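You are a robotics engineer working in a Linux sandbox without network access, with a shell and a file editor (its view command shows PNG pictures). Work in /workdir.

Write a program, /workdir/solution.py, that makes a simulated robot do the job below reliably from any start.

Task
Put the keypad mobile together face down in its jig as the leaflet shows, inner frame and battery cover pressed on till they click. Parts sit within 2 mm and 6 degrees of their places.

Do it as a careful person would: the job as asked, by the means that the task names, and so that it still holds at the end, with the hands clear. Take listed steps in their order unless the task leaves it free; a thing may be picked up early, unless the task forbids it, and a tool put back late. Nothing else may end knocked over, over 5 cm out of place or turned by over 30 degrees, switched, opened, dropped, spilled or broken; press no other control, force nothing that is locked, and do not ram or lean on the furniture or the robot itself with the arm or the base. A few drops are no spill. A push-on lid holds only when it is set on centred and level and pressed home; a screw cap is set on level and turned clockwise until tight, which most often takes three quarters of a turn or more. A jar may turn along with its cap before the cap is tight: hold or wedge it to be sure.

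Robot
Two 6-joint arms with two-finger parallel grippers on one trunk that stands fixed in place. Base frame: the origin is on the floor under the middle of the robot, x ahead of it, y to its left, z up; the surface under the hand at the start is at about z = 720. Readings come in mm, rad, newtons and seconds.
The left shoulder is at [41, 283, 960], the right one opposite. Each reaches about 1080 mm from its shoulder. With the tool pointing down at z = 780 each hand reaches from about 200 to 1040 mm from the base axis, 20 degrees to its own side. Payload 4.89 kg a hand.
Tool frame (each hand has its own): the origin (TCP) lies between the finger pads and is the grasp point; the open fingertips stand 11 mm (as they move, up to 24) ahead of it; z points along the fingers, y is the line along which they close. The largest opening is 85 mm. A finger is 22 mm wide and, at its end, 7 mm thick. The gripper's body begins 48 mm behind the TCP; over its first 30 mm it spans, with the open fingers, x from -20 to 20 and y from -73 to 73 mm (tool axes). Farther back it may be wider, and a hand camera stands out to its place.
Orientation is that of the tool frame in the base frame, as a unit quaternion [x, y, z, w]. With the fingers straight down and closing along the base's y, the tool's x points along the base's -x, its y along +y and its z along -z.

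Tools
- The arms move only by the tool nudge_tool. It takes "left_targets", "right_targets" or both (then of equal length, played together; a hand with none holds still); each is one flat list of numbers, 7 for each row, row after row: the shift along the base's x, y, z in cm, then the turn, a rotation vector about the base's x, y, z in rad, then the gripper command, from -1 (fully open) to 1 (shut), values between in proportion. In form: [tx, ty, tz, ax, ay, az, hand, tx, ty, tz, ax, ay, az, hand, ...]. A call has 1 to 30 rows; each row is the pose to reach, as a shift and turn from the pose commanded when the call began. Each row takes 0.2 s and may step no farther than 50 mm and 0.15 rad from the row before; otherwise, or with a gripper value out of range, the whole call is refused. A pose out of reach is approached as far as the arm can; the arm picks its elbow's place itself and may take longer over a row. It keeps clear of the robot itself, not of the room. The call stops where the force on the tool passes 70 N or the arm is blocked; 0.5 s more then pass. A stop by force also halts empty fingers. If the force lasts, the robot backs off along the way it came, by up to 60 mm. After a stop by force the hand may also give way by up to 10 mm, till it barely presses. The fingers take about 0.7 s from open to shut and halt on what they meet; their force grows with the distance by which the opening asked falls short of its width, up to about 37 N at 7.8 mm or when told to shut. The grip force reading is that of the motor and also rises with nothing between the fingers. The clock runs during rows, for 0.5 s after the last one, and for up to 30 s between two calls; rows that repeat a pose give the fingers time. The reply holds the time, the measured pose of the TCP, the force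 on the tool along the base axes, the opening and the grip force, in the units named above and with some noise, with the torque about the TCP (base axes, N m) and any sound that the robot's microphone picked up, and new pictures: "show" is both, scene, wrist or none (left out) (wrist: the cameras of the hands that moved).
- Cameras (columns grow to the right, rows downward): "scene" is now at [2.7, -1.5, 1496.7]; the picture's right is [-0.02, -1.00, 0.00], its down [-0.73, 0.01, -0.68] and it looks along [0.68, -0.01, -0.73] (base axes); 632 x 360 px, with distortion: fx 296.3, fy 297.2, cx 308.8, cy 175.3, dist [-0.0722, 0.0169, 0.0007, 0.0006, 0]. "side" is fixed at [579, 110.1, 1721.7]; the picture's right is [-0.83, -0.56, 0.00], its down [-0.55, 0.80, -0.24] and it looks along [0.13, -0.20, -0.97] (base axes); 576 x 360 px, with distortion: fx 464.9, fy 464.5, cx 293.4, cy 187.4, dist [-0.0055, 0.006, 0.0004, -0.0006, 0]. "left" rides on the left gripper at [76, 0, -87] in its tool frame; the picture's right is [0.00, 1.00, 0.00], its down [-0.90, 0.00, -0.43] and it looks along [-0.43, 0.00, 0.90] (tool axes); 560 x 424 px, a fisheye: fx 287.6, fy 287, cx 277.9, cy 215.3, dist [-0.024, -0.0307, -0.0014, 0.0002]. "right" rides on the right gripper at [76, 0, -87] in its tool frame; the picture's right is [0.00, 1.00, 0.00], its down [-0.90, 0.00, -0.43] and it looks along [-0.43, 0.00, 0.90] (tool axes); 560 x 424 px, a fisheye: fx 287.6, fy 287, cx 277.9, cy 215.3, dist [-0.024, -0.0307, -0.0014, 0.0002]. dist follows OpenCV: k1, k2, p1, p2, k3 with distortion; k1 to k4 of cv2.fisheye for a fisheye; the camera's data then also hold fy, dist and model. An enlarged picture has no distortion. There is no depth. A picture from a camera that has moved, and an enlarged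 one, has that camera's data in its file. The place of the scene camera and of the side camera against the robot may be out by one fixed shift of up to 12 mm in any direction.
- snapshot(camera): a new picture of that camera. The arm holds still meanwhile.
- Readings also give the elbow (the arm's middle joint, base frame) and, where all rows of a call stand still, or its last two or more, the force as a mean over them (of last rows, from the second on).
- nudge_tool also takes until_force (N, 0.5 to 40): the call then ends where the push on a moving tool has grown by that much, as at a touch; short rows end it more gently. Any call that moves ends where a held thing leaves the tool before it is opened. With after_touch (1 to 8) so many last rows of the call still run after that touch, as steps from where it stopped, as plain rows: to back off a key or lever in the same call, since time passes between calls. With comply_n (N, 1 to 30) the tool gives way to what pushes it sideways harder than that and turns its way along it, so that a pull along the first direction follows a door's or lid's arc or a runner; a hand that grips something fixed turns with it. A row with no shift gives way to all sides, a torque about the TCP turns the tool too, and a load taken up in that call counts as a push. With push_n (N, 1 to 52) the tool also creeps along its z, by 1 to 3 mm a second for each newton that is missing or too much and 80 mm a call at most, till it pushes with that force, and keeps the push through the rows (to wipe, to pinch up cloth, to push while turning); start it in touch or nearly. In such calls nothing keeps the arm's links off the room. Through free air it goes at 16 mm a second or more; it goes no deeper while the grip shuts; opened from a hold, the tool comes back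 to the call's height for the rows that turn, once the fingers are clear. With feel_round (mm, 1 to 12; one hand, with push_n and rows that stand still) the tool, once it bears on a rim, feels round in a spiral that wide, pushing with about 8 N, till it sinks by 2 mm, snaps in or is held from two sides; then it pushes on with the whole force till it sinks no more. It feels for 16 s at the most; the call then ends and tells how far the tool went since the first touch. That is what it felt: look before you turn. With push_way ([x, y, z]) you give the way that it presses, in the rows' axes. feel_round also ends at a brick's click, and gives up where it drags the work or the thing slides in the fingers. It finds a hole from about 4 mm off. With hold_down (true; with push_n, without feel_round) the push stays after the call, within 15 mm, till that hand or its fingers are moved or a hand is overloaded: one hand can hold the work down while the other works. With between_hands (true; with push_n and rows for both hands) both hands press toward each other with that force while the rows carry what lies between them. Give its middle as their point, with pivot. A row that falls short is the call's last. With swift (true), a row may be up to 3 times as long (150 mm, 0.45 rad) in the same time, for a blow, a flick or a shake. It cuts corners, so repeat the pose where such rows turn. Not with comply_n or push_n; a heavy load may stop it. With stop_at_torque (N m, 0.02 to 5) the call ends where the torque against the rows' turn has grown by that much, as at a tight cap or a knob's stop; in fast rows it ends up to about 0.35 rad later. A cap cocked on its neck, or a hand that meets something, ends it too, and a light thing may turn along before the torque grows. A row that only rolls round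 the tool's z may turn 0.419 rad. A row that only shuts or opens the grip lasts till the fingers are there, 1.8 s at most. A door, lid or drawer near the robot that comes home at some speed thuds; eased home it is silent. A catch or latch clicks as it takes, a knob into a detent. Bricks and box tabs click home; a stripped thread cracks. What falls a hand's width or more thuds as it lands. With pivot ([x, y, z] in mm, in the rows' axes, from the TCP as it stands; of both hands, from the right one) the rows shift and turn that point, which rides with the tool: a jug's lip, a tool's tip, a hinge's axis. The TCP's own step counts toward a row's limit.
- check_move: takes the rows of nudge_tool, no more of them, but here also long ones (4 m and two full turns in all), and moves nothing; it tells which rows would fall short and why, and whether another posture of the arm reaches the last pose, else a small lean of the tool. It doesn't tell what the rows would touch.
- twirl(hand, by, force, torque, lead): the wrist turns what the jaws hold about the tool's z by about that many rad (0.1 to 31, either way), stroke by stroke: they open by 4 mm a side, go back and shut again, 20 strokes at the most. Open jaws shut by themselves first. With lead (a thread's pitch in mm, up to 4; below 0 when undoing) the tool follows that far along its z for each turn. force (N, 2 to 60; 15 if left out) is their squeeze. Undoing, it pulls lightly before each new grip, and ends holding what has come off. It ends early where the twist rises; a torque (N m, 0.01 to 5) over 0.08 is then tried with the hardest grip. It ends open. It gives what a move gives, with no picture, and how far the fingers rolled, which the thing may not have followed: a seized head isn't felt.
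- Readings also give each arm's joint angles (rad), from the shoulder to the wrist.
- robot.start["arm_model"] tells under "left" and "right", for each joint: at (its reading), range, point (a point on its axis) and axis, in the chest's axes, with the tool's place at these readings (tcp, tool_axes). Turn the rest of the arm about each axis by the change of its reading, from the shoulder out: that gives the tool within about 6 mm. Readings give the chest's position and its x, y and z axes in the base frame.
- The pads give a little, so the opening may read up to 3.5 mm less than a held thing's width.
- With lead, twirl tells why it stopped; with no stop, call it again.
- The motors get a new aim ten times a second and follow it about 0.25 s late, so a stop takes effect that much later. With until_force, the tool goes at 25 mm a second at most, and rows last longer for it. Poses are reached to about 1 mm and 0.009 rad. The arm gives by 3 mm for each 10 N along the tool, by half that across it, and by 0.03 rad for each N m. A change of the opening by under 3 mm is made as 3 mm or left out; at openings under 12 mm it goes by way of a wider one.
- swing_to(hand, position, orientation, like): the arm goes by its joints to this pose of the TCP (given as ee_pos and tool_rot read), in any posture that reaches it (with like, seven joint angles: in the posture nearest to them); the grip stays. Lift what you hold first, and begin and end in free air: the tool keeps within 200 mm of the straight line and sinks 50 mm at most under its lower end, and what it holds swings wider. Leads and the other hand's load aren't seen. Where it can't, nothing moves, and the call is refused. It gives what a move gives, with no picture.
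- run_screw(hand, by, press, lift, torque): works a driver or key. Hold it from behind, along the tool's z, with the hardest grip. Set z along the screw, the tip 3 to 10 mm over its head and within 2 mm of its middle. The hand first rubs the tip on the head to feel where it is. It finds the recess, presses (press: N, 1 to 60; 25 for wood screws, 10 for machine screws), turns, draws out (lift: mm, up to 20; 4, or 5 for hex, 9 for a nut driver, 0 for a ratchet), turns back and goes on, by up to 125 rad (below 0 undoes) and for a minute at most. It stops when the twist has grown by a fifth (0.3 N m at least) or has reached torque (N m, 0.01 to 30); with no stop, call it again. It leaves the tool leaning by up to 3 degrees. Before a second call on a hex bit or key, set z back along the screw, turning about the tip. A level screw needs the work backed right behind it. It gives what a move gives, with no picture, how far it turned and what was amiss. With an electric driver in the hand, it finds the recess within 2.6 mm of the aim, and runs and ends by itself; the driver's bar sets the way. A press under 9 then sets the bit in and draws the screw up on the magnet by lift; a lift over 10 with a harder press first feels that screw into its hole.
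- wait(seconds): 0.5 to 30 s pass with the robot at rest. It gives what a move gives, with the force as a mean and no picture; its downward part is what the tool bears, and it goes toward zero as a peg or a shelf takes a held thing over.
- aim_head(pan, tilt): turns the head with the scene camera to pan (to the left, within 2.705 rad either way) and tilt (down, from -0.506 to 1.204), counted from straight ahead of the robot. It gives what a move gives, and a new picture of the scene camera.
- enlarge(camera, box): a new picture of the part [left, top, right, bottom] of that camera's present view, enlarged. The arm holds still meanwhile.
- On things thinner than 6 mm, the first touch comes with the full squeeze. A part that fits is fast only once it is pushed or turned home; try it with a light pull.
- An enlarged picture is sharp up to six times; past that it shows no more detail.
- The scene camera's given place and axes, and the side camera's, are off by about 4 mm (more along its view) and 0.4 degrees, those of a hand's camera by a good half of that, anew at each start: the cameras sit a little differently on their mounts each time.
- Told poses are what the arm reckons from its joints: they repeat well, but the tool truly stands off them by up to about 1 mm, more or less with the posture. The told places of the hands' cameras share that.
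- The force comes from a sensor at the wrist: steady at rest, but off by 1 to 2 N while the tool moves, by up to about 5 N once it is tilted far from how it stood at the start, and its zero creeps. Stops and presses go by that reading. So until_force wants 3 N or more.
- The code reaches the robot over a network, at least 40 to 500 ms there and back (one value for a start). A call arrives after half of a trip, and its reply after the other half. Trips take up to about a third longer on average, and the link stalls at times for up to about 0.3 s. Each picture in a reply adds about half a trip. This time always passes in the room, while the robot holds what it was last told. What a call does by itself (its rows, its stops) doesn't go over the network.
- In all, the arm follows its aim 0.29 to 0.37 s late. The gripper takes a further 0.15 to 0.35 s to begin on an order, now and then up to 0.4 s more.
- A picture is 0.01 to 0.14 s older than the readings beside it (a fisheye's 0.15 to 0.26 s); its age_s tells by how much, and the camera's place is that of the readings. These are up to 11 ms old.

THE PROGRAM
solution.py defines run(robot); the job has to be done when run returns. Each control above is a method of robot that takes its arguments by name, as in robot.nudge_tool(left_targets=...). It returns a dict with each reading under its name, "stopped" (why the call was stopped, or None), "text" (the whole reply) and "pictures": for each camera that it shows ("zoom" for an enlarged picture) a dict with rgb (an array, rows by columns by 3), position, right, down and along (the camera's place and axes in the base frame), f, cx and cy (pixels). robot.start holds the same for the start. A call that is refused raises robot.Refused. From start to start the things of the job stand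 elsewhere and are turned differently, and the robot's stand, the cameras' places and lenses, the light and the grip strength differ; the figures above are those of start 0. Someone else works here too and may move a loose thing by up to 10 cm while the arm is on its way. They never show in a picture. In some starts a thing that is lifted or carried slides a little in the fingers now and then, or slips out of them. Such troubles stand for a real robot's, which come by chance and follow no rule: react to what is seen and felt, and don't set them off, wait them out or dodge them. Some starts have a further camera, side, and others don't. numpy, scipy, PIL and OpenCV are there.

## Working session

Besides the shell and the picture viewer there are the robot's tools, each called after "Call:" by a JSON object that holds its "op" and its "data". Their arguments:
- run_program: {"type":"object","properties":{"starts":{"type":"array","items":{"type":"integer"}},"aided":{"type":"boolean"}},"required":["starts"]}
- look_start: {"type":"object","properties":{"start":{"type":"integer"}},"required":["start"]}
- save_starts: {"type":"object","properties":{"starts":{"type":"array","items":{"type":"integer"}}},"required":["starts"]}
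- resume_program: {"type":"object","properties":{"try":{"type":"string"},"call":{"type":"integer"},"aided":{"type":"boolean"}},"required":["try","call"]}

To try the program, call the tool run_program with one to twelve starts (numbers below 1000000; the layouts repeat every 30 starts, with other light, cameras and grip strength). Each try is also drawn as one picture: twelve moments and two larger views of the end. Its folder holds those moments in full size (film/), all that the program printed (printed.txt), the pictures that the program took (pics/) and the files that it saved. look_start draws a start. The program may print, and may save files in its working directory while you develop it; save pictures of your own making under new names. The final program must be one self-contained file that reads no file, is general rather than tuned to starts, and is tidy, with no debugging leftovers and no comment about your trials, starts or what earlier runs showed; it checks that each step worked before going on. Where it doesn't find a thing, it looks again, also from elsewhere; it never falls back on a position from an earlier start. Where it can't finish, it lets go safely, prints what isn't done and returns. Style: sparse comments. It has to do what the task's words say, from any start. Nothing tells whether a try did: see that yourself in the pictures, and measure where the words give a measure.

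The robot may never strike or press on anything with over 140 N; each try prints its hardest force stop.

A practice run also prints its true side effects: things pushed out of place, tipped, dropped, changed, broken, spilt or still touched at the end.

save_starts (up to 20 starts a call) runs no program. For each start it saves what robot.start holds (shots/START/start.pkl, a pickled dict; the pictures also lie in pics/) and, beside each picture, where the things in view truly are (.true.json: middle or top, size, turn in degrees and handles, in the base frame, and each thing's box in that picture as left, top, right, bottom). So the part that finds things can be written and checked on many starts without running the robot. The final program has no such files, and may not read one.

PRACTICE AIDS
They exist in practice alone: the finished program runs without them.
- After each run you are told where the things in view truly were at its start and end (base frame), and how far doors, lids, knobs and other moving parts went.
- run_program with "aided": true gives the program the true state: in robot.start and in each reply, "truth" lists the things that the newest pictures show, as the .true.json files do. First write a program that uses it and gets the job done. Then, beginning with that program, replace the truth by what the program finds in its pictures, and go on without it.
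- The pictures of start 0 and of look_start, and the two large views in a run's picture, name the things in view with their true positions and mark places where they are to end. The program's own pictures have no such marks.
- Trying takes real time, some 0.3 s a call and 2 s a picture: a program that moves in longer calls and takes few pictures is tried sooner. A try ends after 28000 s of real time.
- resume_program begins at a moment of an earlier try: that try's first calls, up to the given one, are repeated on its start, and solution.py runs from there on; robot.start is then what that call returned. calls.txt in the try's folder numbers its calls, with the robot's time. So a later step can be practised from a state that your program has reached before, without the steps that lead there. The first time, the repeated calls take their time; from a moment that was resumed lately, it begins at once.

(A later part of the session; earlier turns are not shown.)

```bash
cd /workdir && cat src/c_vision.py src/d_models.py
```

```text
# ---------------------------------------------------------------- vision

class View:
    """One picture with its camera. `covers` are boxes that stand in the way."""

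    def __init__(self, picture, covers=()):
        self.rgb = picture.get('rgb')
        axes = np.array([picture['right'], picture['down'], picture['along']], float).T
        self.pose = self.told = Pose(picture['position'], Rot.from_matrix(axes))
        self.focal = np.array([picture['f'], picture.get('fy', picture['f'])])
        self.centre = np.array([picture['cx'], picture['cy']])
        self.model, self.dist = picture.get('model'), picture.get('dist')
        self.covers = list(covers)

    def past(self, covers):
        view = copy(self)
        view.covers = self.covers + covers
        return view

    def project(self, points, pose=None):
        x, y, z = (pose or self.pose).inv().apply(points).T
        z = np.maximum(z, 1e-3)
        a, b, k = x / z, y / z, self.dist
        r2 = a * a + b * b + 1e-12
        if self.model == 'fisheye':
            t = np.arctan(np.sqrt(r2))
            m = t * (1 + k[0] * t**2 + k[1] * t**4 + k[2] * t**6 + k[3] * t**8) / np.sqrt(r2)
            a, b = a * m, b * m
        elif k is not None:
            m = 1 + k[0] * r2 + k[1] * r2**2 + k[4] * r2**3
            a, b = (a * m + 2 * k[2] * a * b + k[3] * (r2 + 2 * a * a),
                    b * m + 2 * k[3] * a * b + k[2] * (r2 + 2 * b * b))
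        return self.centre + self.focal * np.stack([a, b], -1)

    def sees(self, points, pixels, margin=3):
        height, width = self.rgb.shape[:2]
        ok = (pixels > margin).all(1) & (pixels < [width - 1 - margin, height - 1 - margin]).all(1)
        if self.model == 'fisheye':
            ok &= np.linalg.norm(pixels - self.centre, axis=1) < 0.9 * self.focal[0]
        for cover in self.covers:
            ok[ok] = ~cover.hides(self.pose.p, points[ok])
        return ok

    def detail(self, point):
        """Pixels to the millimetre at a point."""
        return self.focal[0] / max((self.pose.inv().apply(point))[2], 1)

    def sample(self, pixels, blur=0.0):
        rgb = self.rgb.astype(np.float32)
        if blur > 0.3:
            rgb = cv2.GaussianBlur(rgb, (0, 0), blur)
        pixels = np.clip(pixels, -10, 10000).astype(np.float32)
        return cv2.remap(rgb, pixels[..., 0], pixels[..., 1], cv2.INTER_LINEAR, borderMode=cv2.BORDER_REPLICATE)

    def tones(self, points):
        pixels = self.project(points)
        return tone(self.sample(pixels[None]))[0], self.sees(points, pixels)

    def likeness(self, shape, pose):
        """How well the colours at a place suit a shape, in the light that the table round it shows."""
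        face, seen = self.tones(pose.apply(shape.face))
        ring, clear = self.tones(pose.apply((shape.points + 10 * shape.normals)[shape.outer]))
        if seen.mean() < 0.3 or not clear.any():
            return 0.0
        off = (face - shape.tones)[seen] - np.median(ring[clear], 0) + tone(COLOURS['table'])
        # Colours are richer from near by.
        hue = (shape.tones[seen] - tone(COLOURS['table'])) * [0, 1, 1]
        off -= hue * np.clip((off * hue).sum(1) / ((hue**2).sum(1) + 1e-6), 0, 0.7)[:, None]
        return float(np.exp(-0.5 * ((off / [0.45, 0.3, 0.2])**2).sum(1)).mean())


class Plan:
    """Views redrawn as a map of the plane z = 0 of `pose`, with the colour edges in it."""

    def __init__(self, views, pose, half, scale):
        self.pose, self.scale = pose, scale
        self.half = np.ceil(np.array(half) * scale).astype(int)
        ys, xs = np.mgrid[-self.half[1]:self.half[1] + 1, -self.half[0]:self.half[0] + 1] / scale
        points = pose.apply(np.stack([xs, ys, 0 * xs], -1).reshape(-1, 3))
        self.rgb = np.zeros(xs.shape + (3,), np.float32)
        slope = np.zeros(xs.shape + (2, 3), np.float32)
        depth = np.zeros(xs.shape, np.float32)
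        for view in views:
            pixels = view.project(points)
            seen = view.sees(points, pixels, 1).reshape(xs.shape)
            if not seen.any():
                continue
            inside = cv2.distanceTransform(seen.astype(np.uint8), cv2.DIST_C, 3)
            rgb = view.sample(pixels.reshape(xs.shape + (2,)), 0.4 * view.detail(points[seen.ravel()].mean(0)) / scale)
            smooth = tone(cv2.GaussianBlur(rgb, (0, 0), 0.9))
            use = (inside > depth) & (inside > 2)
            self.rgb[use], depth[use] = rgb[use], inside[use]
            slope[use] = np.stack(np.gradient(smooth, axis=(1, 0)), 2)[use]
        self.seen = depth > 0
        self.contrast = np.sqrt((slope**2).sum((2, 3)))
        unit = slope / np.hypot(self.contrast, 0.03)[:, :, None, None]
        gx, gy = unit[:, :, 0], unit[:, :, 1]
        self.layers = [np.dstack([gx, (gx**2 - gy**2).sum(-1)]), np.dstack([gy, 2 * (gx * gy).sum(-1)])]

    def points(self, rows, columns):
        xy = (np.stack([columns, rows], -1) - self.half) / self.scale
        return self.pose.apply(np.c_[xy, np.zeros(len(xy))])

    def search(self, shape, yaws, allowed=None, count=1, apart=None, signed=False):
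        """The best places of a shape whose top lies in the plane, as (score, pose), best first."""
        use = ~shape.foot & (np.abs(shape.points[:, 2] - shape.top) < 4)
        weights = shape.weights[use] / shape.weights[use].sum()
        steps = shape.steps[use] / (np.linalg.norm(shape.steps[use], axis=1, keepdims=True) + 1e-6)
        plain = np.where(shape.outer[use], 0.4 if signed else 1.0, shape.faint[use])
        reach = int(np.linalg.norm(shape.points[:, :2], axis=1).max() * self.scale) + 2
        if allowed is None:
            allowed = np.ones(self.seen.shape, bool)
        rows, columns = np.nonzero(allowed)
        if not len(rows):
            return []
        top, left, bottom, right = rows.min(), columns.min(), rows.max() + 1, columns.max() + 1
        layers = [np.pad(a, ((reach, reach), (reach, reach), (0, 0)))[top:bottom + 2 * reach, left:right + 2 * reach]
                  for a in self.layers]
        best = np.full((bottom - top, right - left), -1, np.float32)
        best_yaw = np.zeros_like(best)
        for yaw in yaws:
            spot = np.rint(turn(yaw).apply(shape.points[use])[:, :2] * self.scale).astype(int) + reach
            nx, ny, _ = turn(yaw).apply(shape.normals[use]).T
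            score = 0
            for layer, n, twice in zip(layers, (nx, ny), (nx**2 - ny**2, 2 * nx * ny)):
                kernel = np.zeros((2 * reach + 1, 2 * reach + 1, 4), np.float32)
                np.add.at(kernel, (spot[:, 1], spot[:, 0]),
                          np.c_[steps * (n * (1 - plain))[:, None], twice * plain] * weights[:, None])
                score = score + cv2.matchTemplate(layer, kernel, cv2.TM_CCORR)
            best_yaw[score > best] = yaw
            best = np.maximum(best, score)
        best[~allowed[top:bottom, left:right]] = -1
        found = []
        for _ in range(count):
            row, column = np.unravel_index(best.argmax(), best.shape)
            if best[row, column] <= 0:
                break
            r = self.pose.r * turn(best_yaw[row, column])
            at = self.points([row + top], [column + left])[0]
            found.append((float(best[row, column]), Pose(at - r.apply(UP) * shape.top, r)))
            cv2.circle(best, (int(column), int(row)), int((apart or shape.size.min() * 0.6) * self.scale) + 1, -1, -1)
        return found


def yaw_range(shape, scale, spread=np.pi):
    step = min(2.0 / (np.linalg.norm(shape.size) / 2 * scale), 0.25)
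    spread = min(spread, shape.period / 2)
    return np.linspace(-spread, spread, 2 * int(np.ceil(spread / step)) + 1) if spread > 0.01 else [0.0]


def find_edges(shape, view, pose, span):
    """Looks for each edge of the shape across its expected place, `span` mm to either side."""
    points, normals = pose.apply(shape.points), pose.r.apply(shape.normals)
    ray = view.pose.p - points
    facing = (ray * normals).sum(1) / np.linalg.norm(ray, axis=1)
    walled = np.array([p.foot is not None for p in shape.patches])[shape.patch]
    crease = walled & ~shape.foot & (facing > 0)
    pixels = view.project(points)
    shown = ~shape.faint & (~shape.foot | (facing > 0)) & (~crease | (facing > 0.15))
    index = np.nonzero(shown & view.sees(points, pixels, 5))[0]
    if not len(index):
        return index, np.zeros((0, 2)), np.zeros((0, 2)), np.zeros(0)
    points, normals, pixels, crease = points[index], normals[index], pixels[index], crease[index]
    along = view.project(points + 0.1 * np.cross(pose.r.apply(UP), normals)) - pixels
    along /= np.linalg.norm(along, axis=1, keepdims=True)
    across = along[:, ::-1] * [1, -1]
    across *= np.sign(((view.project(points + 0.1 * normals) - pixels) * across).sum(1))[:, None]
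    span = max(span * view.detail(pose.p), 1.5)
    offsets = np.arange(-np.ceil(span) - 3, np.ceil(span) + 3.1, 0.5)
    line = pixels[:, None] + offsets[:, None] * across[:, None]
    strips = view.sample(np.concatenate([line + k * along[:, None] for k in range(-2, 3)]))
    profile = strips.reshape((5,) + line.shape[:2] + (3,)).mean(0)
    slope = 2 * gaussian_filter1d(tone(profile), 1.8, axis=1, order=1)
    steps = np.where(crease[:, None], [-1.0, 0, 0], shape.steps[index])
    steps /= np.linalg.norm(steps, axis=1, keepdims=True) + 1e-6
    free = shape.outer[index] & ~crease
    response = np.where(free[:, None], np.linalg.norm(slope * [0.7, 1.3, 1.3], axis=2), (slope * steps[:, None]).sum(2))
    peaks = (response >= np.roll(response, 1, 1)) & (response >= np.roll(response, -1, 1)) & (np.abs(offsets) <= span)
    rank = np.where(peaks, np.sqrt(np.maximum(response, 0)) * np.exp(-0.5 * (offsets / span)**2), 0)
    rows, at = np.arange(len(index)), rank.argmax(1)
    strength = np.where(rank.max(1) > 0, response[rows, at], 0)
    # The place comes from the plain grey levels, which blur shifts to neither side.
    plain = gaussian_filter1d(profile, 1.8, axis=1, order=1)
    plain = (plain * plain[rows, at][:, None]).sum(2)
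    at = np.clip(at, 4, len(offsets) - 5)
    for _ in range(3):
        at = at + (plain[rows, at + 1] > plain[rows, at]) - (plain[rows, at - 1] > plain[rows, at])
    a, b, c = plain[rows, at - 1], plain[rows, at], plain[rows, at + 1]
    offset = offsets[at] + 0.5 * np.clip(0.5 * (a - c) / np.minimum(a - 2 * b + c, -1e-9), -1, 1)
    weight = shape.weights[index] * np.where(crease, 0.25, 1) * np.clip(strength / 0.02 - 0.4, 0, 1)
    return index, pixels + offset[:, None] * across, across, weight


def marks(shape, view, pose, span=0.5):
    """The share of the pattern on a shape's face that shows; a plain face has none."""
    index, _, _, weight = find_edges(shape, view, pose, span)
    inner = ~shape.outer[index]
    return weight[inner].sum() / (shape.weights[index][inner].sum() + 1e-6)


def nudged(pose, change):
    return pose @ Pose(change[:3], Rot.from_rotvec(change[3:6]))


def fit(shape, views, guess, slack, spans=(1.5, 0.7, 0.3, 0.2), mount=None):
    """Fits a shape's pose to the edges in the views.

    `slack` is the doubt about the guess in x, y, z and the three turns. With `mount`, six more
    values are fitted: how the camera truly sits. Returns the pose, the share of the edges in
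    view that were found, the share in view, and the mount.
    """
    slack = np.array(slack, float)
    x = np.zeros(len(slack))

    def misses(x, edges):
        pose = nudged(guess, x)
        return np.concatenate([
            ((view.project(pose.apply(shape.points[index]), mount and view.told @ nudged(mount, x[6:])) - at)
             * across).sum(1) / view.detail(pose.p) for view, (index, at, across, _) in edges])

    for span in spans:
        if mount:
            for view in views:
                view.pose = view.told @ nudged(mount, x[6:])
        edges = [(view, find_edges(shape, view, nudged(guess, x), span)) for view in views]
        edges = [e for e in edges if len(e[1][0])]
        if sum(len(e[1][0]) for e in edges) < 12:
            return guess, 0.0, 0.0, mount
        weight = np.concatenate([e[1][3] for e in edges])
        pixel = 1 / np.mean([view.detail(guess.p) for view, _ in edges])
        width = max(span / 4, 0.4 * pixel)
        tiny = 1e-3 * slack
        miss = misses(x, edges)
        slopes = np.stack([(misses(x + d, edges) - miss) / d.sum() for d in np.diag(tiny)], 1)
        change = np.zeros(len(x))
        for soft in (2, 1.5, 1, 1, 1):
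            left = miss + slopes @ change
            w = weight / (1 + (left / (soft * width))**2)**2 / (3 * width)**2
            change = -np.linalg.solve(slopes.T @ (slopes * w[:, None]) + np.diag(slack**-2.0),
                                      slopes.T @ (w * miss) + x / slack**2)
        x = x + change
    index = np.concatenate([e[1][0] for e in edges])
    good = (np.abs(misses(x, edges)) < max(0.25, 1.2 * pixel)) & (weight > 0)
    support = (shape.weights[index] * good).sum() / shape.weights[index].sum()
    in_view = shape.weights[np.unique(index[~shape.foot[index]])].sum() / shape.weights[~shape.foot & ~shape.faint].sum()
    return nudged(guess, x), support, in_view, mount and nudged(mount, x[6:])


def spot(shape, view, near, reach, spread=np.pi, rise=0.3, tilt=0.003, odds=lambda pose: 1):
    """Finds a shape in one view, within `reach` of a pose along its x and y and turned by up to
    `spread`. Returns its pose and how well it matches."""
    reach, tilt = np.broadcast_to(reach, 2), np.broadcast_to(tilt, 2)
    scale = min(3.0, 110 / shape.size.max(), 150 / reach.max())
    plan = Plan([view], near @ Pose(shape.top * UP), reach + np.linalg.norm(shape.size) / 2, scale)
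    cells = np.dstack(np.indices(plan.seen.shape)[::-1])
    allowed = (np.abs(cells - plan.half) <= reach * scale).all(2)
    wide = reach.min() > 30
    found = plan.search(shape, yaw_range(shape, scale, spread), allowed, 6 if wide else 3, None if wide else 1.0, wide)
    guesses = [pose for _, pose in found]
    if spread > 3 and shape.period > 4:
        guesses += [pose.turned(np.pi) for pose in guesses[:2]]
    slack = [*np.minimum(reach, 3), rise, *tilt, min(spread, shape.period / 2, 0.1)]
    spans = [span for span in (4, 2.5) if span * scale < 3 or rise > 1.5] + [1.5, 0.7, 0.4, 0.3]
    best = near, 0.0
    for guess in [near] + guesses:
        pose, support, in_view, _ = fit(shape, [view], guess, slack, spans)
        match = support * min(1, in_view / 0.25) * odds(pose)
        if match > best[1] + 0.03:
            best = pose, match
    return best


def crossing(views, points):
    """Where the lines of sight through these points meet."""
    rays = [point - view.pose.p for view, point in zip(views, points)]
    across = [np.eye(3) - np.outer(ray, ray) / (ray @ ray) for ray in rays]
    return np.linalg.solve(sum(across), sum(a @ point for a, point in zip(across, points)))


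def locate(shape, views, near):
    """The full pose of a shape from two views, and how well it matches."""
    top, guesses = shape.top * UP, [near]
    for reach in (22, 4):
        found = [spot(shape, view, guesses[-1], reach, np.pi, 2.0, 0.15) for view in views]
        middle = crossing(views, [pose.apply(top) for pose, _ in found])
        guesses += [Pose(middle - pose.r.apply(top), pose.r) for pose, _ in sorted(found, key=lambda f: f[1])]
    slack = [2, 2, 3, 0.2, 0.2, min(0.1, shape.period)]
    fits = [fit(shape, views, guess, slack, (2.5, 1.5, 0.7, 0.5, 0.4)) for guess in guesses]
    return max(((pose, support * min(1, in_view / 0.25)) for pose, support, in_view, _ in fits), key=lambda f: f[1])


def calibrate(views, jig):
    """How a camera sits on its hand, from views of the jig with the wrist turned."""
    poses, matches = zip(*[spot(JIG, view, jig, 20, 0.1, 3.0) for view in views])
    rows = np.vstack([np.c_[np.eye(3), -view.told.r.as_matrix()] for view in views] + [np.c_[np.zeros((3, 3)), np.eye(3) / 20]])
    x = np.linalg.lstsq(rows, np.concatenate([pose.p for pose in poses] + [np.zeros(3)]), rcond=None)[0]
    jig, support, _, mount = fit(JIG, views, Pose(x[:3], poses[np.argmax(matches)].r),
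                                 [3, 3, 3, 0.002, 0.002, 0.02, 2, 2, 2, 0.003, 0.003, 0.003],
                                 (2.5, 1.5, 1, 0.7, 0.5), Pose(x[3:]))
    return jig, mount, support


# ---------------------------------------------------------------- the things

class Part:
    """A step of the leaflet. The part sits at x, z on `guide`, or on the jig.

    The fingertips grip it `hold` over its underside, and its middle is `crown` high.
    `shape` is the one of its `looks` that it was last seen in.
    """

    def __init__(self, name, guide, x, z, hold, shape, crown=None, clicks=False, back=None):
        self.name, self.guide, self.hold, self.shape, self.clicks = name, guide, hold, shape, clicks
        self.crown = crown or shape.height
        self.place = Pose([x, 0, z])
        self.seat = guide.seat @ self.place if guide else self.place
        self.long = bool(shape.size[0] > 85)
        self.upright, self.looks = shape, [shape] + ([] if self.long else shape.fallen(back))

    @property
    def fallen(self):
        return self.shape is not self.upright

    @property
    def on_side(self):
        return self.shape.height > self.upright.height + 1

    def face_up(self, view, pose):
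        return self.long or marks(self.upright, view, pose) > 0.45

    def tipped(self):
        """The upright shape's pose in the shape on its side, with the face towards -x."""
        about = turn(np.pi / 2 * (abs(self.shape.height - self.upright.size[0]) > 1))
        return Pose([self.upright.top / 2, 0, self.shape.height / 2], Rot.from_rotvec([0, -np.pi / 2, 0]) * about)


# Every thing has x towards the phone's foot and z = 0 at its underside.
JIG = Shape([Patch('brown', 7.8, 160, 83.9, 4, foot=0)], np.pi,
            [(0, 80, 0, 42, 8), (0, 104, 0, 13, 6), (0, 69, 0, 19, 16), (48, 69, 0, 33, 16),
             (52, 69, 28, 33, 20.5), (64, 69, 16, 33, 20.5)])
BOARD_REST = Shape([Patch('black', 8, 110, 32)])
SHELL = Part('front shell', None, 0, 16, 0.5, Shape(
    [Patch('blue', 4.1, 128, 56, 6.8, foot=0.3), Patch('black', 1.5, 36, 30, 1, x=-25),
     Patch('table', 1.5, 42, 36, 2, x=23, weight=0.5)],
    blocks=[(0, 64, 0, 28, 1.5), (0, 61, 0, 20, 3.7), (59.5, 64, 14, 22.5, 10), (50, 60, 19.5, 27, 10)]), crown=3.7)
BOARD = Part('main board', SHELL, 0, 6.8, -3.0, Shape(
    [Patch('green', 1.6, 120, 44, 1.5, foot=0), Patch('silver', 3, 28, 30, x=-36, y=-1),
     Patch('silver', 3, 18, 14, x=-6.5, y=-9)] + [Patch('gold', 2.2, 5, 3, x=53.5, y=y) for y in (-6, 0, 6)]))
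FRAME = Part('inner frame', SHELL, 0, 4.5, 1.5, Shape(
    [Patch('grey', 7.2, 128, 56, 6.5, foot=0)]
    + [Patch('grey', 8, lx, ly, x=x) for x, lx, ly in
       ((-54.5, 11, 22), (-40, 14, 14), (-22, 18, 32), (-3.5, 15, None), (32, 54, 46))]
    + [Patch('gold', 7.2, 2.7, x=55, y=y, weight=2) for y in (-6, 0, 6)],
    blocks=[(0, 64, 0, 28, 7.2), (0, 61, 0, 20, 9.3)]), clicks=True)
STEPS = [
    SHELL,
    Part('earpiece', SHELL, -54.4, 1.5, 1.2, Shape(
        [Patch('red', 5, 9, 18, 1, foot=0)] + [Patch('gold', 5, 2.5, y=y, weight=2) for y in (-5, 5)], np.pi)),
    Part('charging socket', SHELL, 55, 1.5, 1.2, Shape(
        [Patch('silver', 5, 10, 14, 1, foot=0), Patch('gold', 5, 4, 10, weight=2)], np.pi)),
    Part('display', SHELL, -25, 1.5, 1.0, Shape(
        [Patch('white', 4.5, 42, 36, 1, foot=0), Patch('silver', 4.5, 38, 32, 1, weight=0.2),
         Patch('amber', 4.5, 16, 18, 1, x=13, weight=2)]), crown=5.2,
         back=[Patch('white', 4.5, 42, 36, 1, foot=0), Patch('black', 4.5, 38, 32, 1)]),
    Part('keypad', SHELL, 23, 0.7, 2.7, Shape(
        [Patch('pale', 6.7, 46, 40, 1, foot=1.5), Patch('dark', 6.7, 6, 34, 1, x=-18)]
        + [Patch('dark', 6.7, 3.25, x=x, y=y) for x in (-8.2, 0, 8.2, 16.4) for y in (-11.55, 0, 11.55)]), crown=5.9,
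         back=[Patch('pale', 4.7, 46, 40, 1, foot=0), Patch('dark', 6.7, 40, 34, 2, foot=4.7)]),
    BOARD,
    FRAME,
    Part('camera', FRAME, -40, 7.2, 1.4, Shape(
        [Patch('black', 5.5, 12, 12, 1, foot=0), Patch('silver', 5.5, 9), Patch('navy', 5.5, 6)], np.pi / 2)),
    Part('vibration motor', FRAME, -3.5, 7.2, 1.4, Shape(
        [Patch('brass', 5.5, 13, foot=0), Patch('black', 5.5, 8)], 0.01)),
    Part('torch lamp', FRAME, -54.5, 7.2, 1.4, Shape(
        [Patch('yellow', 5.5, 9, 20, 1, foot=0)] + [Patch('white', 5.5, 5.6, y=y) for y in (-5, 5)], np.pi)),
    Part('ringer', FRAME, -22, 7.2, 1.4, Shape(
        [Patch('orange', 5.5, 16, 30, 2, foot=0), Patch('pale', 5.5, 12, 25)], np.pi)),
    Part('battery', FRAME, 32, 7.2, 1.4, Shape(
        [Patch('black', 5.5, 52, 44, 1.5, foot=0), Patch('white', 5.5, 47, 39), Patch('red', 5.5, 8, 40, x=22)]
        + [Patch('gold', 5.5, 4, 4, x=24, y=y) for y in (-6, 0, 6)])),
    Part('battery cover', FRAME, 0, 7.2, 1.5, Shape(
        [Patch('blue', 7, 128, 56, 6, foot=0), Patch('white', 7, 6, 17, 2.5, x=-55, weight=2),
         Patch('silver', 7, 11.8, x=-40.5, weight=2), Patch('black', 7, 6.8, x=-40.5, weight=2)]), clicks=True),
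]
```

```bash
cd /workdir && cat src/e_arm.py src/f_bench.py src/g_grasp.py
```

```text
# ---------------------------------------------------------------- the arms

DOWN = Rot.from_quat([0, 1, 0, 0])
FULL_STRETCH = 811.0


def pointing_down(yaw, lean=0.0):
    """The camera lies on the side that faces away from `yaw`; a lean above zero raises it."""
    return turn(yaw) * Rot.from_rotvec([0, lean, 0]) * DOWN


def heading(r):
    y = r.apply([0, 1, 0])
    return np.arctan2(-y[0], y[1])


def tip(width):
    """How far the fingertips stand ahead of the TCP."""
    return np.interp(width, [0, 12, 22.4, 30.4, 36.5, 44.5, 56.4, 62.3, 70.5, 85.1],
                     [24.6, 25, 24.9, 24.2, 23.7, 22.5, 20.5, 19.1, 16.9, 11.5])


def hand_boxes(tool, width):
    half, end = width / 2, tip(width)
    boxes = [Box(tool, [-22, -75, -90], [22, 75, -46])]
    for s in (-1, 1):
        for x, y, z in [(12.5, (half - 1.5, half + 15), (end - 40, end + 1)), (21, (half - 3, 75), (-60, end - 28))]:
            low, high = sorted(s * np.array(y))
            boxes.append(Box(tool, [-x, low, z[0]], [x, high, z[1]]))
    return boxes


class Arm:
    def __init__(self, robot, side):
        self.robot, self.side = robot, side
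        self.mirror = np.array([1, -1 if side == 'left' else 1, 1])
        self.base = np.array(robot.start['arm_model'][side]['point'][0]) + robot.start['chest position']
        self.rest = Pose([380, -520 * self.mirror[1], 1000], DOWN)
        self.shift, self.clicks, self.grasp = np.zeros(3), 0, None
        self.read(robot.start)
        self.aim, self.command = self.tool, -1.0
        self.lens = dict(robot.start['pictures'][side])
        self.camera = self.tool.inv() @ View(self.lens).told
        self.mount = Pose([0, 0, 0])

    def read(self, reply):
        self.tool = Pose(reply[f'{self.side}_ee_pos'] + self.shift, Rot.from_quat(reply[f'{self.side}_tool_rot']))
        self.width = reply[f'{self.side}_width']
        self.clicks += bool(re.search(r'heard:.*(snap|click)', reply['text']))
        return reply

    def rebase(self, shift):
        """Shifts all that this arm tells, so that both arms agree."""
        self.shift = self.shift + shift
        self.base, self.tool, self.aim = self.base + shift, self.tool.moved(shift), self.aim.moved(shift)

    def posture(self, pose):
        """How far the arm stretches for a pose, the angle of its last joint, and the height of its wrist."""
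        x, _, z = pose.r.as_matrix().T * self.mirror
        wrist = (pose.p - self.base) * self.mirror - 242 * z
        pan = np.arctan2(wrist[1], wrist[0]) - np.arcsin(134 / max(np.hypot(*wrist[:2]), 135))
        out = np.array([np.cos(pan), np.sin(pan), 0])
        lean = np.arctan2(z @ out, -z[2])
        link = out * np.cos(lean) + UP * np.sin(lean)
        elbow_to = wrist - 100 * link
        return (np.hypot(elbow_to @ out, elbow_to[2]), np.arctan2(x @ np.cross(link, z), -x @ link),
                self.base[2] + elbow_to[2])

    def reaches(self, pose, spare=0.0):
        stretch, roll, wrist = self.posture(pose)
        return 250 < stretch < FULL_STRETCH - spare and abs(roll) < 3.0 - spare / 50 and wrist > TABLE + 85

    def serves(self, pose):
        return self.reaches(pose, 2) and self.reaches(pose.moved(20 * UP))

    def within_reach(self, pose):
        inward = (self.base - pose.p + 242 * pose.r.apply(UP)) * [1, 1, 0]
        inward /= np.linalg.norm(inward)
        for _ in range(6):
            excess = self.posture(pose)[0] - FULL_STRETCH
            if excess > 0:
                pose = pose.moved((excess + 0.5) * inward)
        return pose

    def path(self, goal, step):
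        """Poses from here to the goal; the wrist turns the way round that its joint allows."""
        start = self.aim
        short = wrap(heading(goal.r) - heading(start.r))
        rest = (start.r.inv() * turn(-short) * goal.r).as_rotvec()
        for swing in (short, short - np.copysign(2 * np.pi, short)):
            n = int(np.ceil(max(np.linalg.norm(goal.p - start.p) / step,
                                (abs(swing) + np.linalg.norm(rest)) / 0.13, 1)))
            while True:
                poses = [self.within_reach(Pose(start.p + t * (goal.p - start.p),
                                                turn(t * swing) * start.r * Rot.from_rotvec(t * rest)))
                         for t in np.arange(1, n + 1) / n]
                if np.linalg.norm(np.diff([start.p] + [q.p for q in poses], axis=0), axis=1).max() < 48 or n > 200:
                    break
                n *= 2
            if np.abs(np.diff([self.posture(q)[1] for q in [start] + poses])).max() < 1:
                break
        return poses

    def rows(self, poses, **options):
        flat = []
        for pose in poses:
            flat += [*(pose.p - self.aim.p) / 10, *(pose.r * self.aim.r.inv()).as_rotvec(), self.command]
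        reply = self.read(self.robot.nudge_tool(**{f'{self.side}_targets': [float(v) for v in flat]}, **options))
        self.aim = poses[-1]
        off = self.tool.p - self.aim.p
        if np.linalg.norm(off[:2]) > 2 or (self.tool.r * self.aim.r.inv()).magnitude() > 0.02:
            self.aim = self.tool
        elif reply['stopped'] or abs(off[2]) > 1:
            self.aim = self.aim.moved(off * UP)
        stopped = reply['stopped'] or ''
        if self.grasp and 'left the tool' in stopped:
            raise Slip(f'the {self.grasp.part.name} slipped out of the fingers')
        return stopped

    def go(self, goal, width=None, step=35.0, hold=1, **options):
        """Moves to a pose. With `until_force` it tells whether the hand met something."""
        if width is not None:
            self.command = float(np.clip(1 - 2 * width / 85, -1, 1))
        for _ in range(4):
            poses = self.path(goal, step)
            poses, stopped = poses + poses[-1:] * hold, ''
            while poses and not stopped:
                count = 30 if (poses[:30][-1].r * self.aim.r.inv()).magnitude() < 0.5 else 22
                poses, stopped = poses[count:], self.rows(poses[:count], **options)
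            if 'left the tool' not in stopped:
                break
        if stopped and 'until_force' not in options:
            raise Trouble(f'the {self.side} arm was stopped ({stopped})')
        return bool(stopped)

    def settle(self, goal, close=0.55):
        """Goes to a pose and makes up for what the readings show to be left."""
        self.go(goal)
        for _ in range(5):
            off = goal.p - self.tool.p
            wrong = (off < -close) | (off > [close, close, close + 0.2])
            if not wrong.any():
                break
            self.go(self.aim.moved(0.7 * off * wrong))

    def jaws(self, width):
        self.go(self.aim, width, hold=2)

    def touch(self, depth, force=3.0):
        return self.go(self.aim.moved(-depth * UP), step=1.0, hold=0, until_force=force)

    def rub(self, force, yaw, shift=0.0):
        """Bears down and moves to and fro, so that a part on the rim of its pocket drops in."""
        ways = turn(yaw).apply([[x, y, 0] for x, y in ((0, 0), (2, 0), (-2, 0), (0, 0), (0, 1.5), (0, -1.5), (0, 0))])
        poses = [self.aim.moved(shift + way) for way in ways for _ in range(3)]
        self.rows([self.aim] * 2 + poses, push_n=force, push_way=[0, 0, -1])

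    def lift(self, height):
        self.go(self.aim.moved(height * UP), step=10)

    def floor(self):
        """The height of the fingertips' lowest edge."""
        return self.tool.p[2] + low_corner(self.tool.r, self.width)[2]

    def in_sight(self, points):
        view = View(self.lens, covers=hand_boxes(self.tool, self.width))
        view.pose = self.tool @ self.camera
        return points[view.sees(points, view.project(points))]

    def look(self, points):
        """An enlarged picture that holds these points."""
        pixels = View(self.lens).project(points, self.tool @ self.camera)
        size = np.array(self.lens['rgb'].shape[1::-1]) - 1.0
        low, high = np.clip(pixels.min(0) - 8, 0, size - 40), np.clip(pixels.max(0) + 8, 40, size)
        reply = self.robot.enlarge(camera=self.side, box=[*map(float, low), *map(float, high)])
        view = View(reply['pictures']['zoom'])
        self.tool = Pose(self.tool.p, view.told.r * self.camera.r.inv())
        view.told = self.tool @ self.camera
        view.pose = view.told @ self.mount
        view.covers = hand_boxes(self.tool, self.width)
        return view


# ---------------------------------------------------------------- the bench

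def disc(radius):
    return cv2.getStructuringElement(cv2.MORPH_ELLIPSE, (2 * int(radius) + 1,) * 2)


class Bench:
    """Where things lie, where the table is bare, and where bulky things stand."""
    MIDDLE, HALF, SCALE = np.array([770.0, 0.0]), np.array([450.0, 560.0]), 0.5

    def __init__(self):
        self.jig = self.board_rest = self.room = self.bulky = None
        self.loose, self.fitted = {}, []
        self.last_seen, self.not_at = {}, {part: [] for part in STEPS}

    def cells(self, points):
        index = np.rint((np.atleast_2d(points)[:, :2] - self.MIDDLE + self.HALF) * self.SCALE).astype(int)
        return np.clip(index, 0, (2 * self.HALF * self.SCALE).astype(int))

    def at(self, chart, points):
        column, row = self.cells(points).T
        return chart[row, column]

    def paint(self, chart, boxes):
        for box in boxes:
            cv2.fillConvexPoly(chart, cv2.convexHull(self.cells(box.corners()).astype(np.int32)), 0)
        return chart

    def seat(self, part):
        return self.jig @ part.seat

    def top(self):
        """The height of the jig with all that is in it."""
        return TABLE + max([JIG.height] + [part.seat.p[2] + part.shape.height for part in self.fitted])

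    def phone(self):
        return Box(self.jig, [-70, -34, 0], [70, 34, self.top() - TABLE])

    def over_jig(self, point, margin=0.0):
        return JIG.box(self.jig, margin).gap(point, 2) < 0

    def misfit(self, part, pose):
        """A pose as seen from the part's seat."""
        off = self.seat(part).inv() @ pose
        return off.turned(wrap(off.yaw, part.shape.period) - off.yaw)

    def obstacles(self, part, margin):
        boxes = JIG.solids(self.jig, margin / 2)
        for other in self.fitted:
            boxes += other.shape.solids(self.seat(other), margin / 2)
        if self.board_rest:
            boxes.append(BOARD_REST.box(self.board_rest, margin * (part is not BOARD)))
        return boxes + [other.shape.box(pose, margin) for other, pose in self.loose.items() if other is not part]

    def can_lie(self, part, shape, pose):
        """Whether something would bear a part in that pose, and nothing else is in its place."""
        boxes, middle = self.obstacles(part, 0), pose.apply(2.5 * UP)
        under = [box.pose.p[2] + box.high[2] for box in boxes if box.gap(middle, 2) < shape.size.max() / 2 + 3]
        return TABLE - 2 < pose.p[2] < max(under + [TABLE + 4]) + 4 and all(box.gap(middle) > -1 for box in boxes)

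    def record(self, part, pose):
        self.loose[part] = pose
        self.last_seen.pop(part, None)

    def lose(self, part, near):
        self.loose.pop(part, None)
        self.last_seen[part] = near

    def find_jig(self, views):
        plan = Plan(views, Pose([*self.MIDDLE, TABLE + JIG.top]), self.HALF, 0.35)
        found = plan.search(JIG, yaw_range(JIG, 0.35, 0.6) - np.pi / 2, signed=True)
        return found[0][1] if found and found[0][0] > 0.55 else None

    def chart(self, views, sought=None):
        """Finds the loose parts in views of the whole bench, the clearest first. One that is sought may have fallen over."""
        plan = Plan(views, Pose([*self.MIDDLE, TABLE + 2]), self.HALF, self.SCALE)
        calm = cv2.erode(((plan.contrast < 0.035) & plan.seen).astype(np.uint8), disc(3))
        _, labels, stats, _ = cv2.connectedComponentsWithStats(calm, connectivity=4)
        wide = stats[:, 4] > (150 * self.SCALE)**2
        wide[0] = False
        bare = cv2.dilate(wide[labels].astype(np.uint8), disc(4))
        found = [(score * max(view.likeness(shape, pose) for view in views) * (1 if shape is part.upright else 0.7), part, shape, pose)
                 for part in STEPS if part not in self.fitted for shape in (part.looks if part is sought else [part.upright])
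                 for score, pose in self.candidates(shape, views, bare)]
        self.loose = {}
        for score, part, shape, pose in sorted(found, key=lambda f: -f[0]):
            taken = [JIG.box(self.jig)] + [other.shape.box(at) for other, at in self.loose.items()]
            if (part not in self.loose and score > 0.22 and all(box.gap(pose.p, 2) > 1 for box in taken)
                    and all(np.linalg.norm((pose.p - point)[:2]) > 8 for point in self.not_at[part])):
                part.shape = shape
                self.record(part, pose)
                if score < 0.4 or part is sought:
                    self.last_seen[part] = pose.p
                note('  charted', part.name, score, pose)
        unknown = self.paint(1 - bare, self.obstacles(None, 12) + [JIG.box(self.jig, 15)])
        self.room = cv2.distanceTransform(1 - unknown, cv2.DIST_L2, 5) / self.SCALE
        bulky = cv2.morphologyEx(unknown, cv2.MORPH_OPEN, disc(22 * self.SCALE)) * plan.seen
        self.bulky = (cv2.distanceTransform(bulky, cv2.DIST_L2, 5)
                      - cv2.distanceTransform(1 - bulky, cv2.DIST_L2, 5)) / self.SCALE

    def candidates(self, shape, views, bare):
        scale = 1.0 if shape.size.max() < 25 else 0.65 if shape.size.max() < 60 else 0.5
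        z = TABLE + shape.top + BOARD_REST.top * (shape is BOARD.shape)
        plan = Plan(views, Pose([*self.MIDDLE, z]), [340, 480], scale)
        points = plan.points(*np.indices(plan.seen.shape).reshape(2, -1))
        near_bare = self.at(cv2.dilate(bare, disc((shape.size.min() / 2 + 30) * self.SCALE)), points)
        return plan.search(shape, yaw_range(shape, scale), near_bare.reshape(plan.seen.shape) > 0, 6, signed=True)

    def room_for(self, part):
        """A map of how far the table is bare round each place, but for this part."""
        free = self.paint(np.ones(self.room.shape, np.uint8), self.obstacles(part, 0))
        return np.minimum(self.room, cv2.distanceTransform(free, cv2.DIST_L2, 5) / self.SCALE)

    def way_out(self, part):
        """Where on its edge and by how much to push a part clear of other things, or the board back on its rest."""
        pose, room, boxes, options = self.loose[part], self.room_for(part), self.obstacles(part, 2), []
        points = pose.apply(part.shape.points)
        for k in range(4):
            side = turn(k * np.pi / 2).apply([1, 0, 0])
            edge, way = pose.apply(side * part.shape.size[k % 2] / 2), -turn(pose.yaw).apply(side)
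            finger = Pose(edge, turn(pose.yaw + k * np.pi / 2)).apply(list(product((5, 12, 19), (-11, 0, 11), [1])))
            blocked = 100 * any(box.gap(finger).min() < 0 for box in boxes)
            for length in (15, 30, 50, 75):
                lack = [t * np.maximum(18 - self.at(room, points + t * length * way), 0).mean() for t in (0.3, 0.6, 1, 1)]
                options.append((blocked + length / 30 + sum(lack), edge, length * way))
            if part is BOARD and self.board_rest and k % 2 and pose.tilt > 0.1:
                back = (self.board_rest.p - pose.p) @ way
                if 5 < back < 35 and self.board_rest.inv().apply(pose.p)[0]**2 < 40**2:
                    options.append((blocked, edge, back * way))
        return min(options, key=lambda option: option[0])[1:]

    def free_places(self, part):
        """Bare places with room for a part and the fingers, those just before the jig first."""
        room = self.room_for(part)
        points = self.jig.p + np.array(list(product(range(-200, 1, 10), range(-250, 251, 10), [0])))
        wanted = (np.linalg.norm(part.shape.size) / 2 if part else 0) + 25
        cost = (np.linalg.norm(points - self.jig.p + [110, 0, 0], axis=1)
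                + 20 * np.maximum(wanted - self.at(room, points), 0)
                + 2 * np.maximum(self.at(self.bulky, points) + 110, 0))
        return points[np.argsort(cost)[:30]]

    def block(self, point):
        """Marks a place that turned out not to be bare."""
        cv2.circle(self.room, tuple(map(int, self.cells(point)[0])), int(40 * self.SCALE), 0, -1)


# ---------------------------------------------------------------- grasps

def low_corner(r, width):
    """From the TCP to the lowest edge of the fingertips."""
    return r.apply([np.copysign(11, -r.apply([1, 0, 0])[2]), 0, tip(width)])


def hand_points(width):
    half, end = width / 2, tip(width)
    rim = [(x, 0) for x in np.linspace(-11, 11, 7)] + [(x, z) for x in (-11, 11) for z in (4, 8, 14, 22, 30)]
    fingers = [(x, half + y, end - z) for x, z in rim for y in (0, 3.7, 7.5)]
    fingers += [(x, half + y, end - z) for x in (-8, 0, 8) for y, z in ((11, 8), (15, 15), (16, 28))]
    body = [(x, y, z) for x in (-18, 18) for y, z in ((half + 22, end - 40), (min(73, half + 45), -45))]
    body += [(x, y, z) for x in (-40, 60, 98) for y in (0, 25) for z in (-72, -105)]
    body += [(x, y, z) for x, y in ((-45, 0), (0, 45), (45, 0)) for z in (-105, -160, -240)]
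    points = np.array(fingers + body)
    return np.vstack([points, points * [1, -1, 1]])


class Grasp:
    """A hold on a part. The hand is turned by `quarter` right angles against it, leans by `lean`
    and is shifted from its middle by `shift`. Where it can't reach otherwise, it grips `skew` askew.
    A `direct` grasp suits the part's seat too."""

    def __init__(self, part, arm, direct, hold, quarter, lean, shift, skew):
        self.part, self.arm, self.direct, self.hold = part, arm, direct, hold
        self.quarter, self.lean, self.shift, self.skew = quarter, lean, shift, skew
        self.width = part.shape.size[1 - quarter % 2]
        self.span = (self.width + 11 * abs(np.sin(skew))) / np.cos(skew)
        self.opening = min(85.0, self.span + 9 + 12 * abs(skew))
        # Jaws that stop just short of the thin board's width can't flip it if they ride over its edge.
        self.closed = self.width - (2.5 if part is BOARD else 8)
        self.cost = (np.degrees(abs(lean)) * (1.5 if direct and not part.long else 0.7)
                     + 0.25 * abs(shift) + 3 * np.degrees(abs(skew)))
        self.kind = (part, arm, quarter)

    def tool(self, pose):
        r = pointing_down(self.quarter * np.pi / 2 + self.skew, self.lean)
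        corner = low_corner(r, self.span - 2)
        slope = max(abs(np.tan(self.lean)), 1e-6)
        depth = 0.6 * (self.part.shape.top - self.hold)
        inward = (r.apply([0, 0, tip(self.span - 2)]) - corner) * [1, 1, 0]
        middle = inward / np.linalg.norm(inward) * (min(depth / slope, 22) - depth * slope) / 2
        anchor = turn(self.quarter * np.pi / 2).apply([self.shift, 0, self.hold])
        return pose @ Pose(anchor - middle - corner, r)

    def bite(self):
        """How deep the part's side reaches into the pads if it lies a little off its place."""
        shape, along = self.part.shape, turn(self.quarter * np.pi / 2).apply([1, 0, 0])
        flat = np.linspace(-1, 1, 21) * shape.patches[0].core[self.quarter % 2]
        edges = [self.tool(ORIGIN).inv().apply((flat[:, None] + off) * along + shape.top * UP) for off in (-1, 1)]
        return min(np.minimum(10 - abs(edge[:, 0]), tip(self.width) - edge[:, 2]).max() for edge in edges)

    def rolled(self, pose, lean):
        """The hand's pose at another lean, with the part turned over on the spot."""
        tool, corners = self.tool(pose), self.part.shape.box(pose).corners()
        roll = Rot.from_rotvec((lean - self.lean) * tool.r.apply([0, 1, 0]))
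        move = Pose(corners.mean(0) - roll.apply(corners.mean(0)), roll)
        tool = move @ tool
        lowest = min(*move.apply(corners)[:, 2], tool.p[2] + low_corner(tool.r, self.width)[2])
        return tool.moved((pose.p[2] - lowest) * UP)

    def holds(self):
        return (self.width + self.closed) / 2 < self.arm.width < self.span + 2

    def free(self, along, across):
        """Two values, for the way along the pads and the closing line, in the part's axes."""
        return (across, along) if self.quarter % 2 else (along, across)

    def seats(self, seat):
        """Of the poses in the seat that look alike, those that leave the closing line across the phone."""
        period = self.part.shape.period
        return [seat.turned(k * np.pi / 2) for k in range(4)
                if (k + self.quarter) % 2 == 0 and (period < 2 or k * np.pi / 2 % period < 0.01)]


def clash(tool, opening, boxes, bench):
    """A cost for how deep the hand would stand in other things."""
    points = tool.apply(hand_points(opening))
    depth = max(0, -min(box.gap(points).min() for box in boxes))
    height = points[:, 2] - TABLE
    inside = bench.at(bench.bulky, points) + 6 - np.where(height > 82, 0.3 * height, 0)
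    return 20 * depth + 3 * max(0, inside.max())


def grasps(part, arms, direct, hold):
    turns = [0, 2] if part.long or (direct and part.shape.period > 2) else range(4)
    steepest = 46 if part.long else 12 if direct else 38
    # The thin board comes off a bare top only in the corners of the pads.
    flattest = 16 if part is BOARD and hold >= 0 else 0
    ways = [(hold, lean, 0) for lean in range(-46, 47, 2) if flattest <= abs(lean) <= steepest]
    if part.long and not flattest:
        ways += [(hold - 1.5 * (hold < 0), lean, skew) for lean in (-46, 46) for skew in range(-32, 33, 4) if skew]
    reach = 30 if part.long else max(part.shape.size.min() / 2 - 10, 7.5)
    options = [Grasp(part, arm, direct, depth, quarter, np.radians(lean), shift, np.radians(skew))
               for arm, (depth, lean, skew), quarter, shift in product(arms, ways, turns, np.linspace(-reach, reach, 5))]
    return sorted(options, key=lambda grasp: grasp.cost)
```

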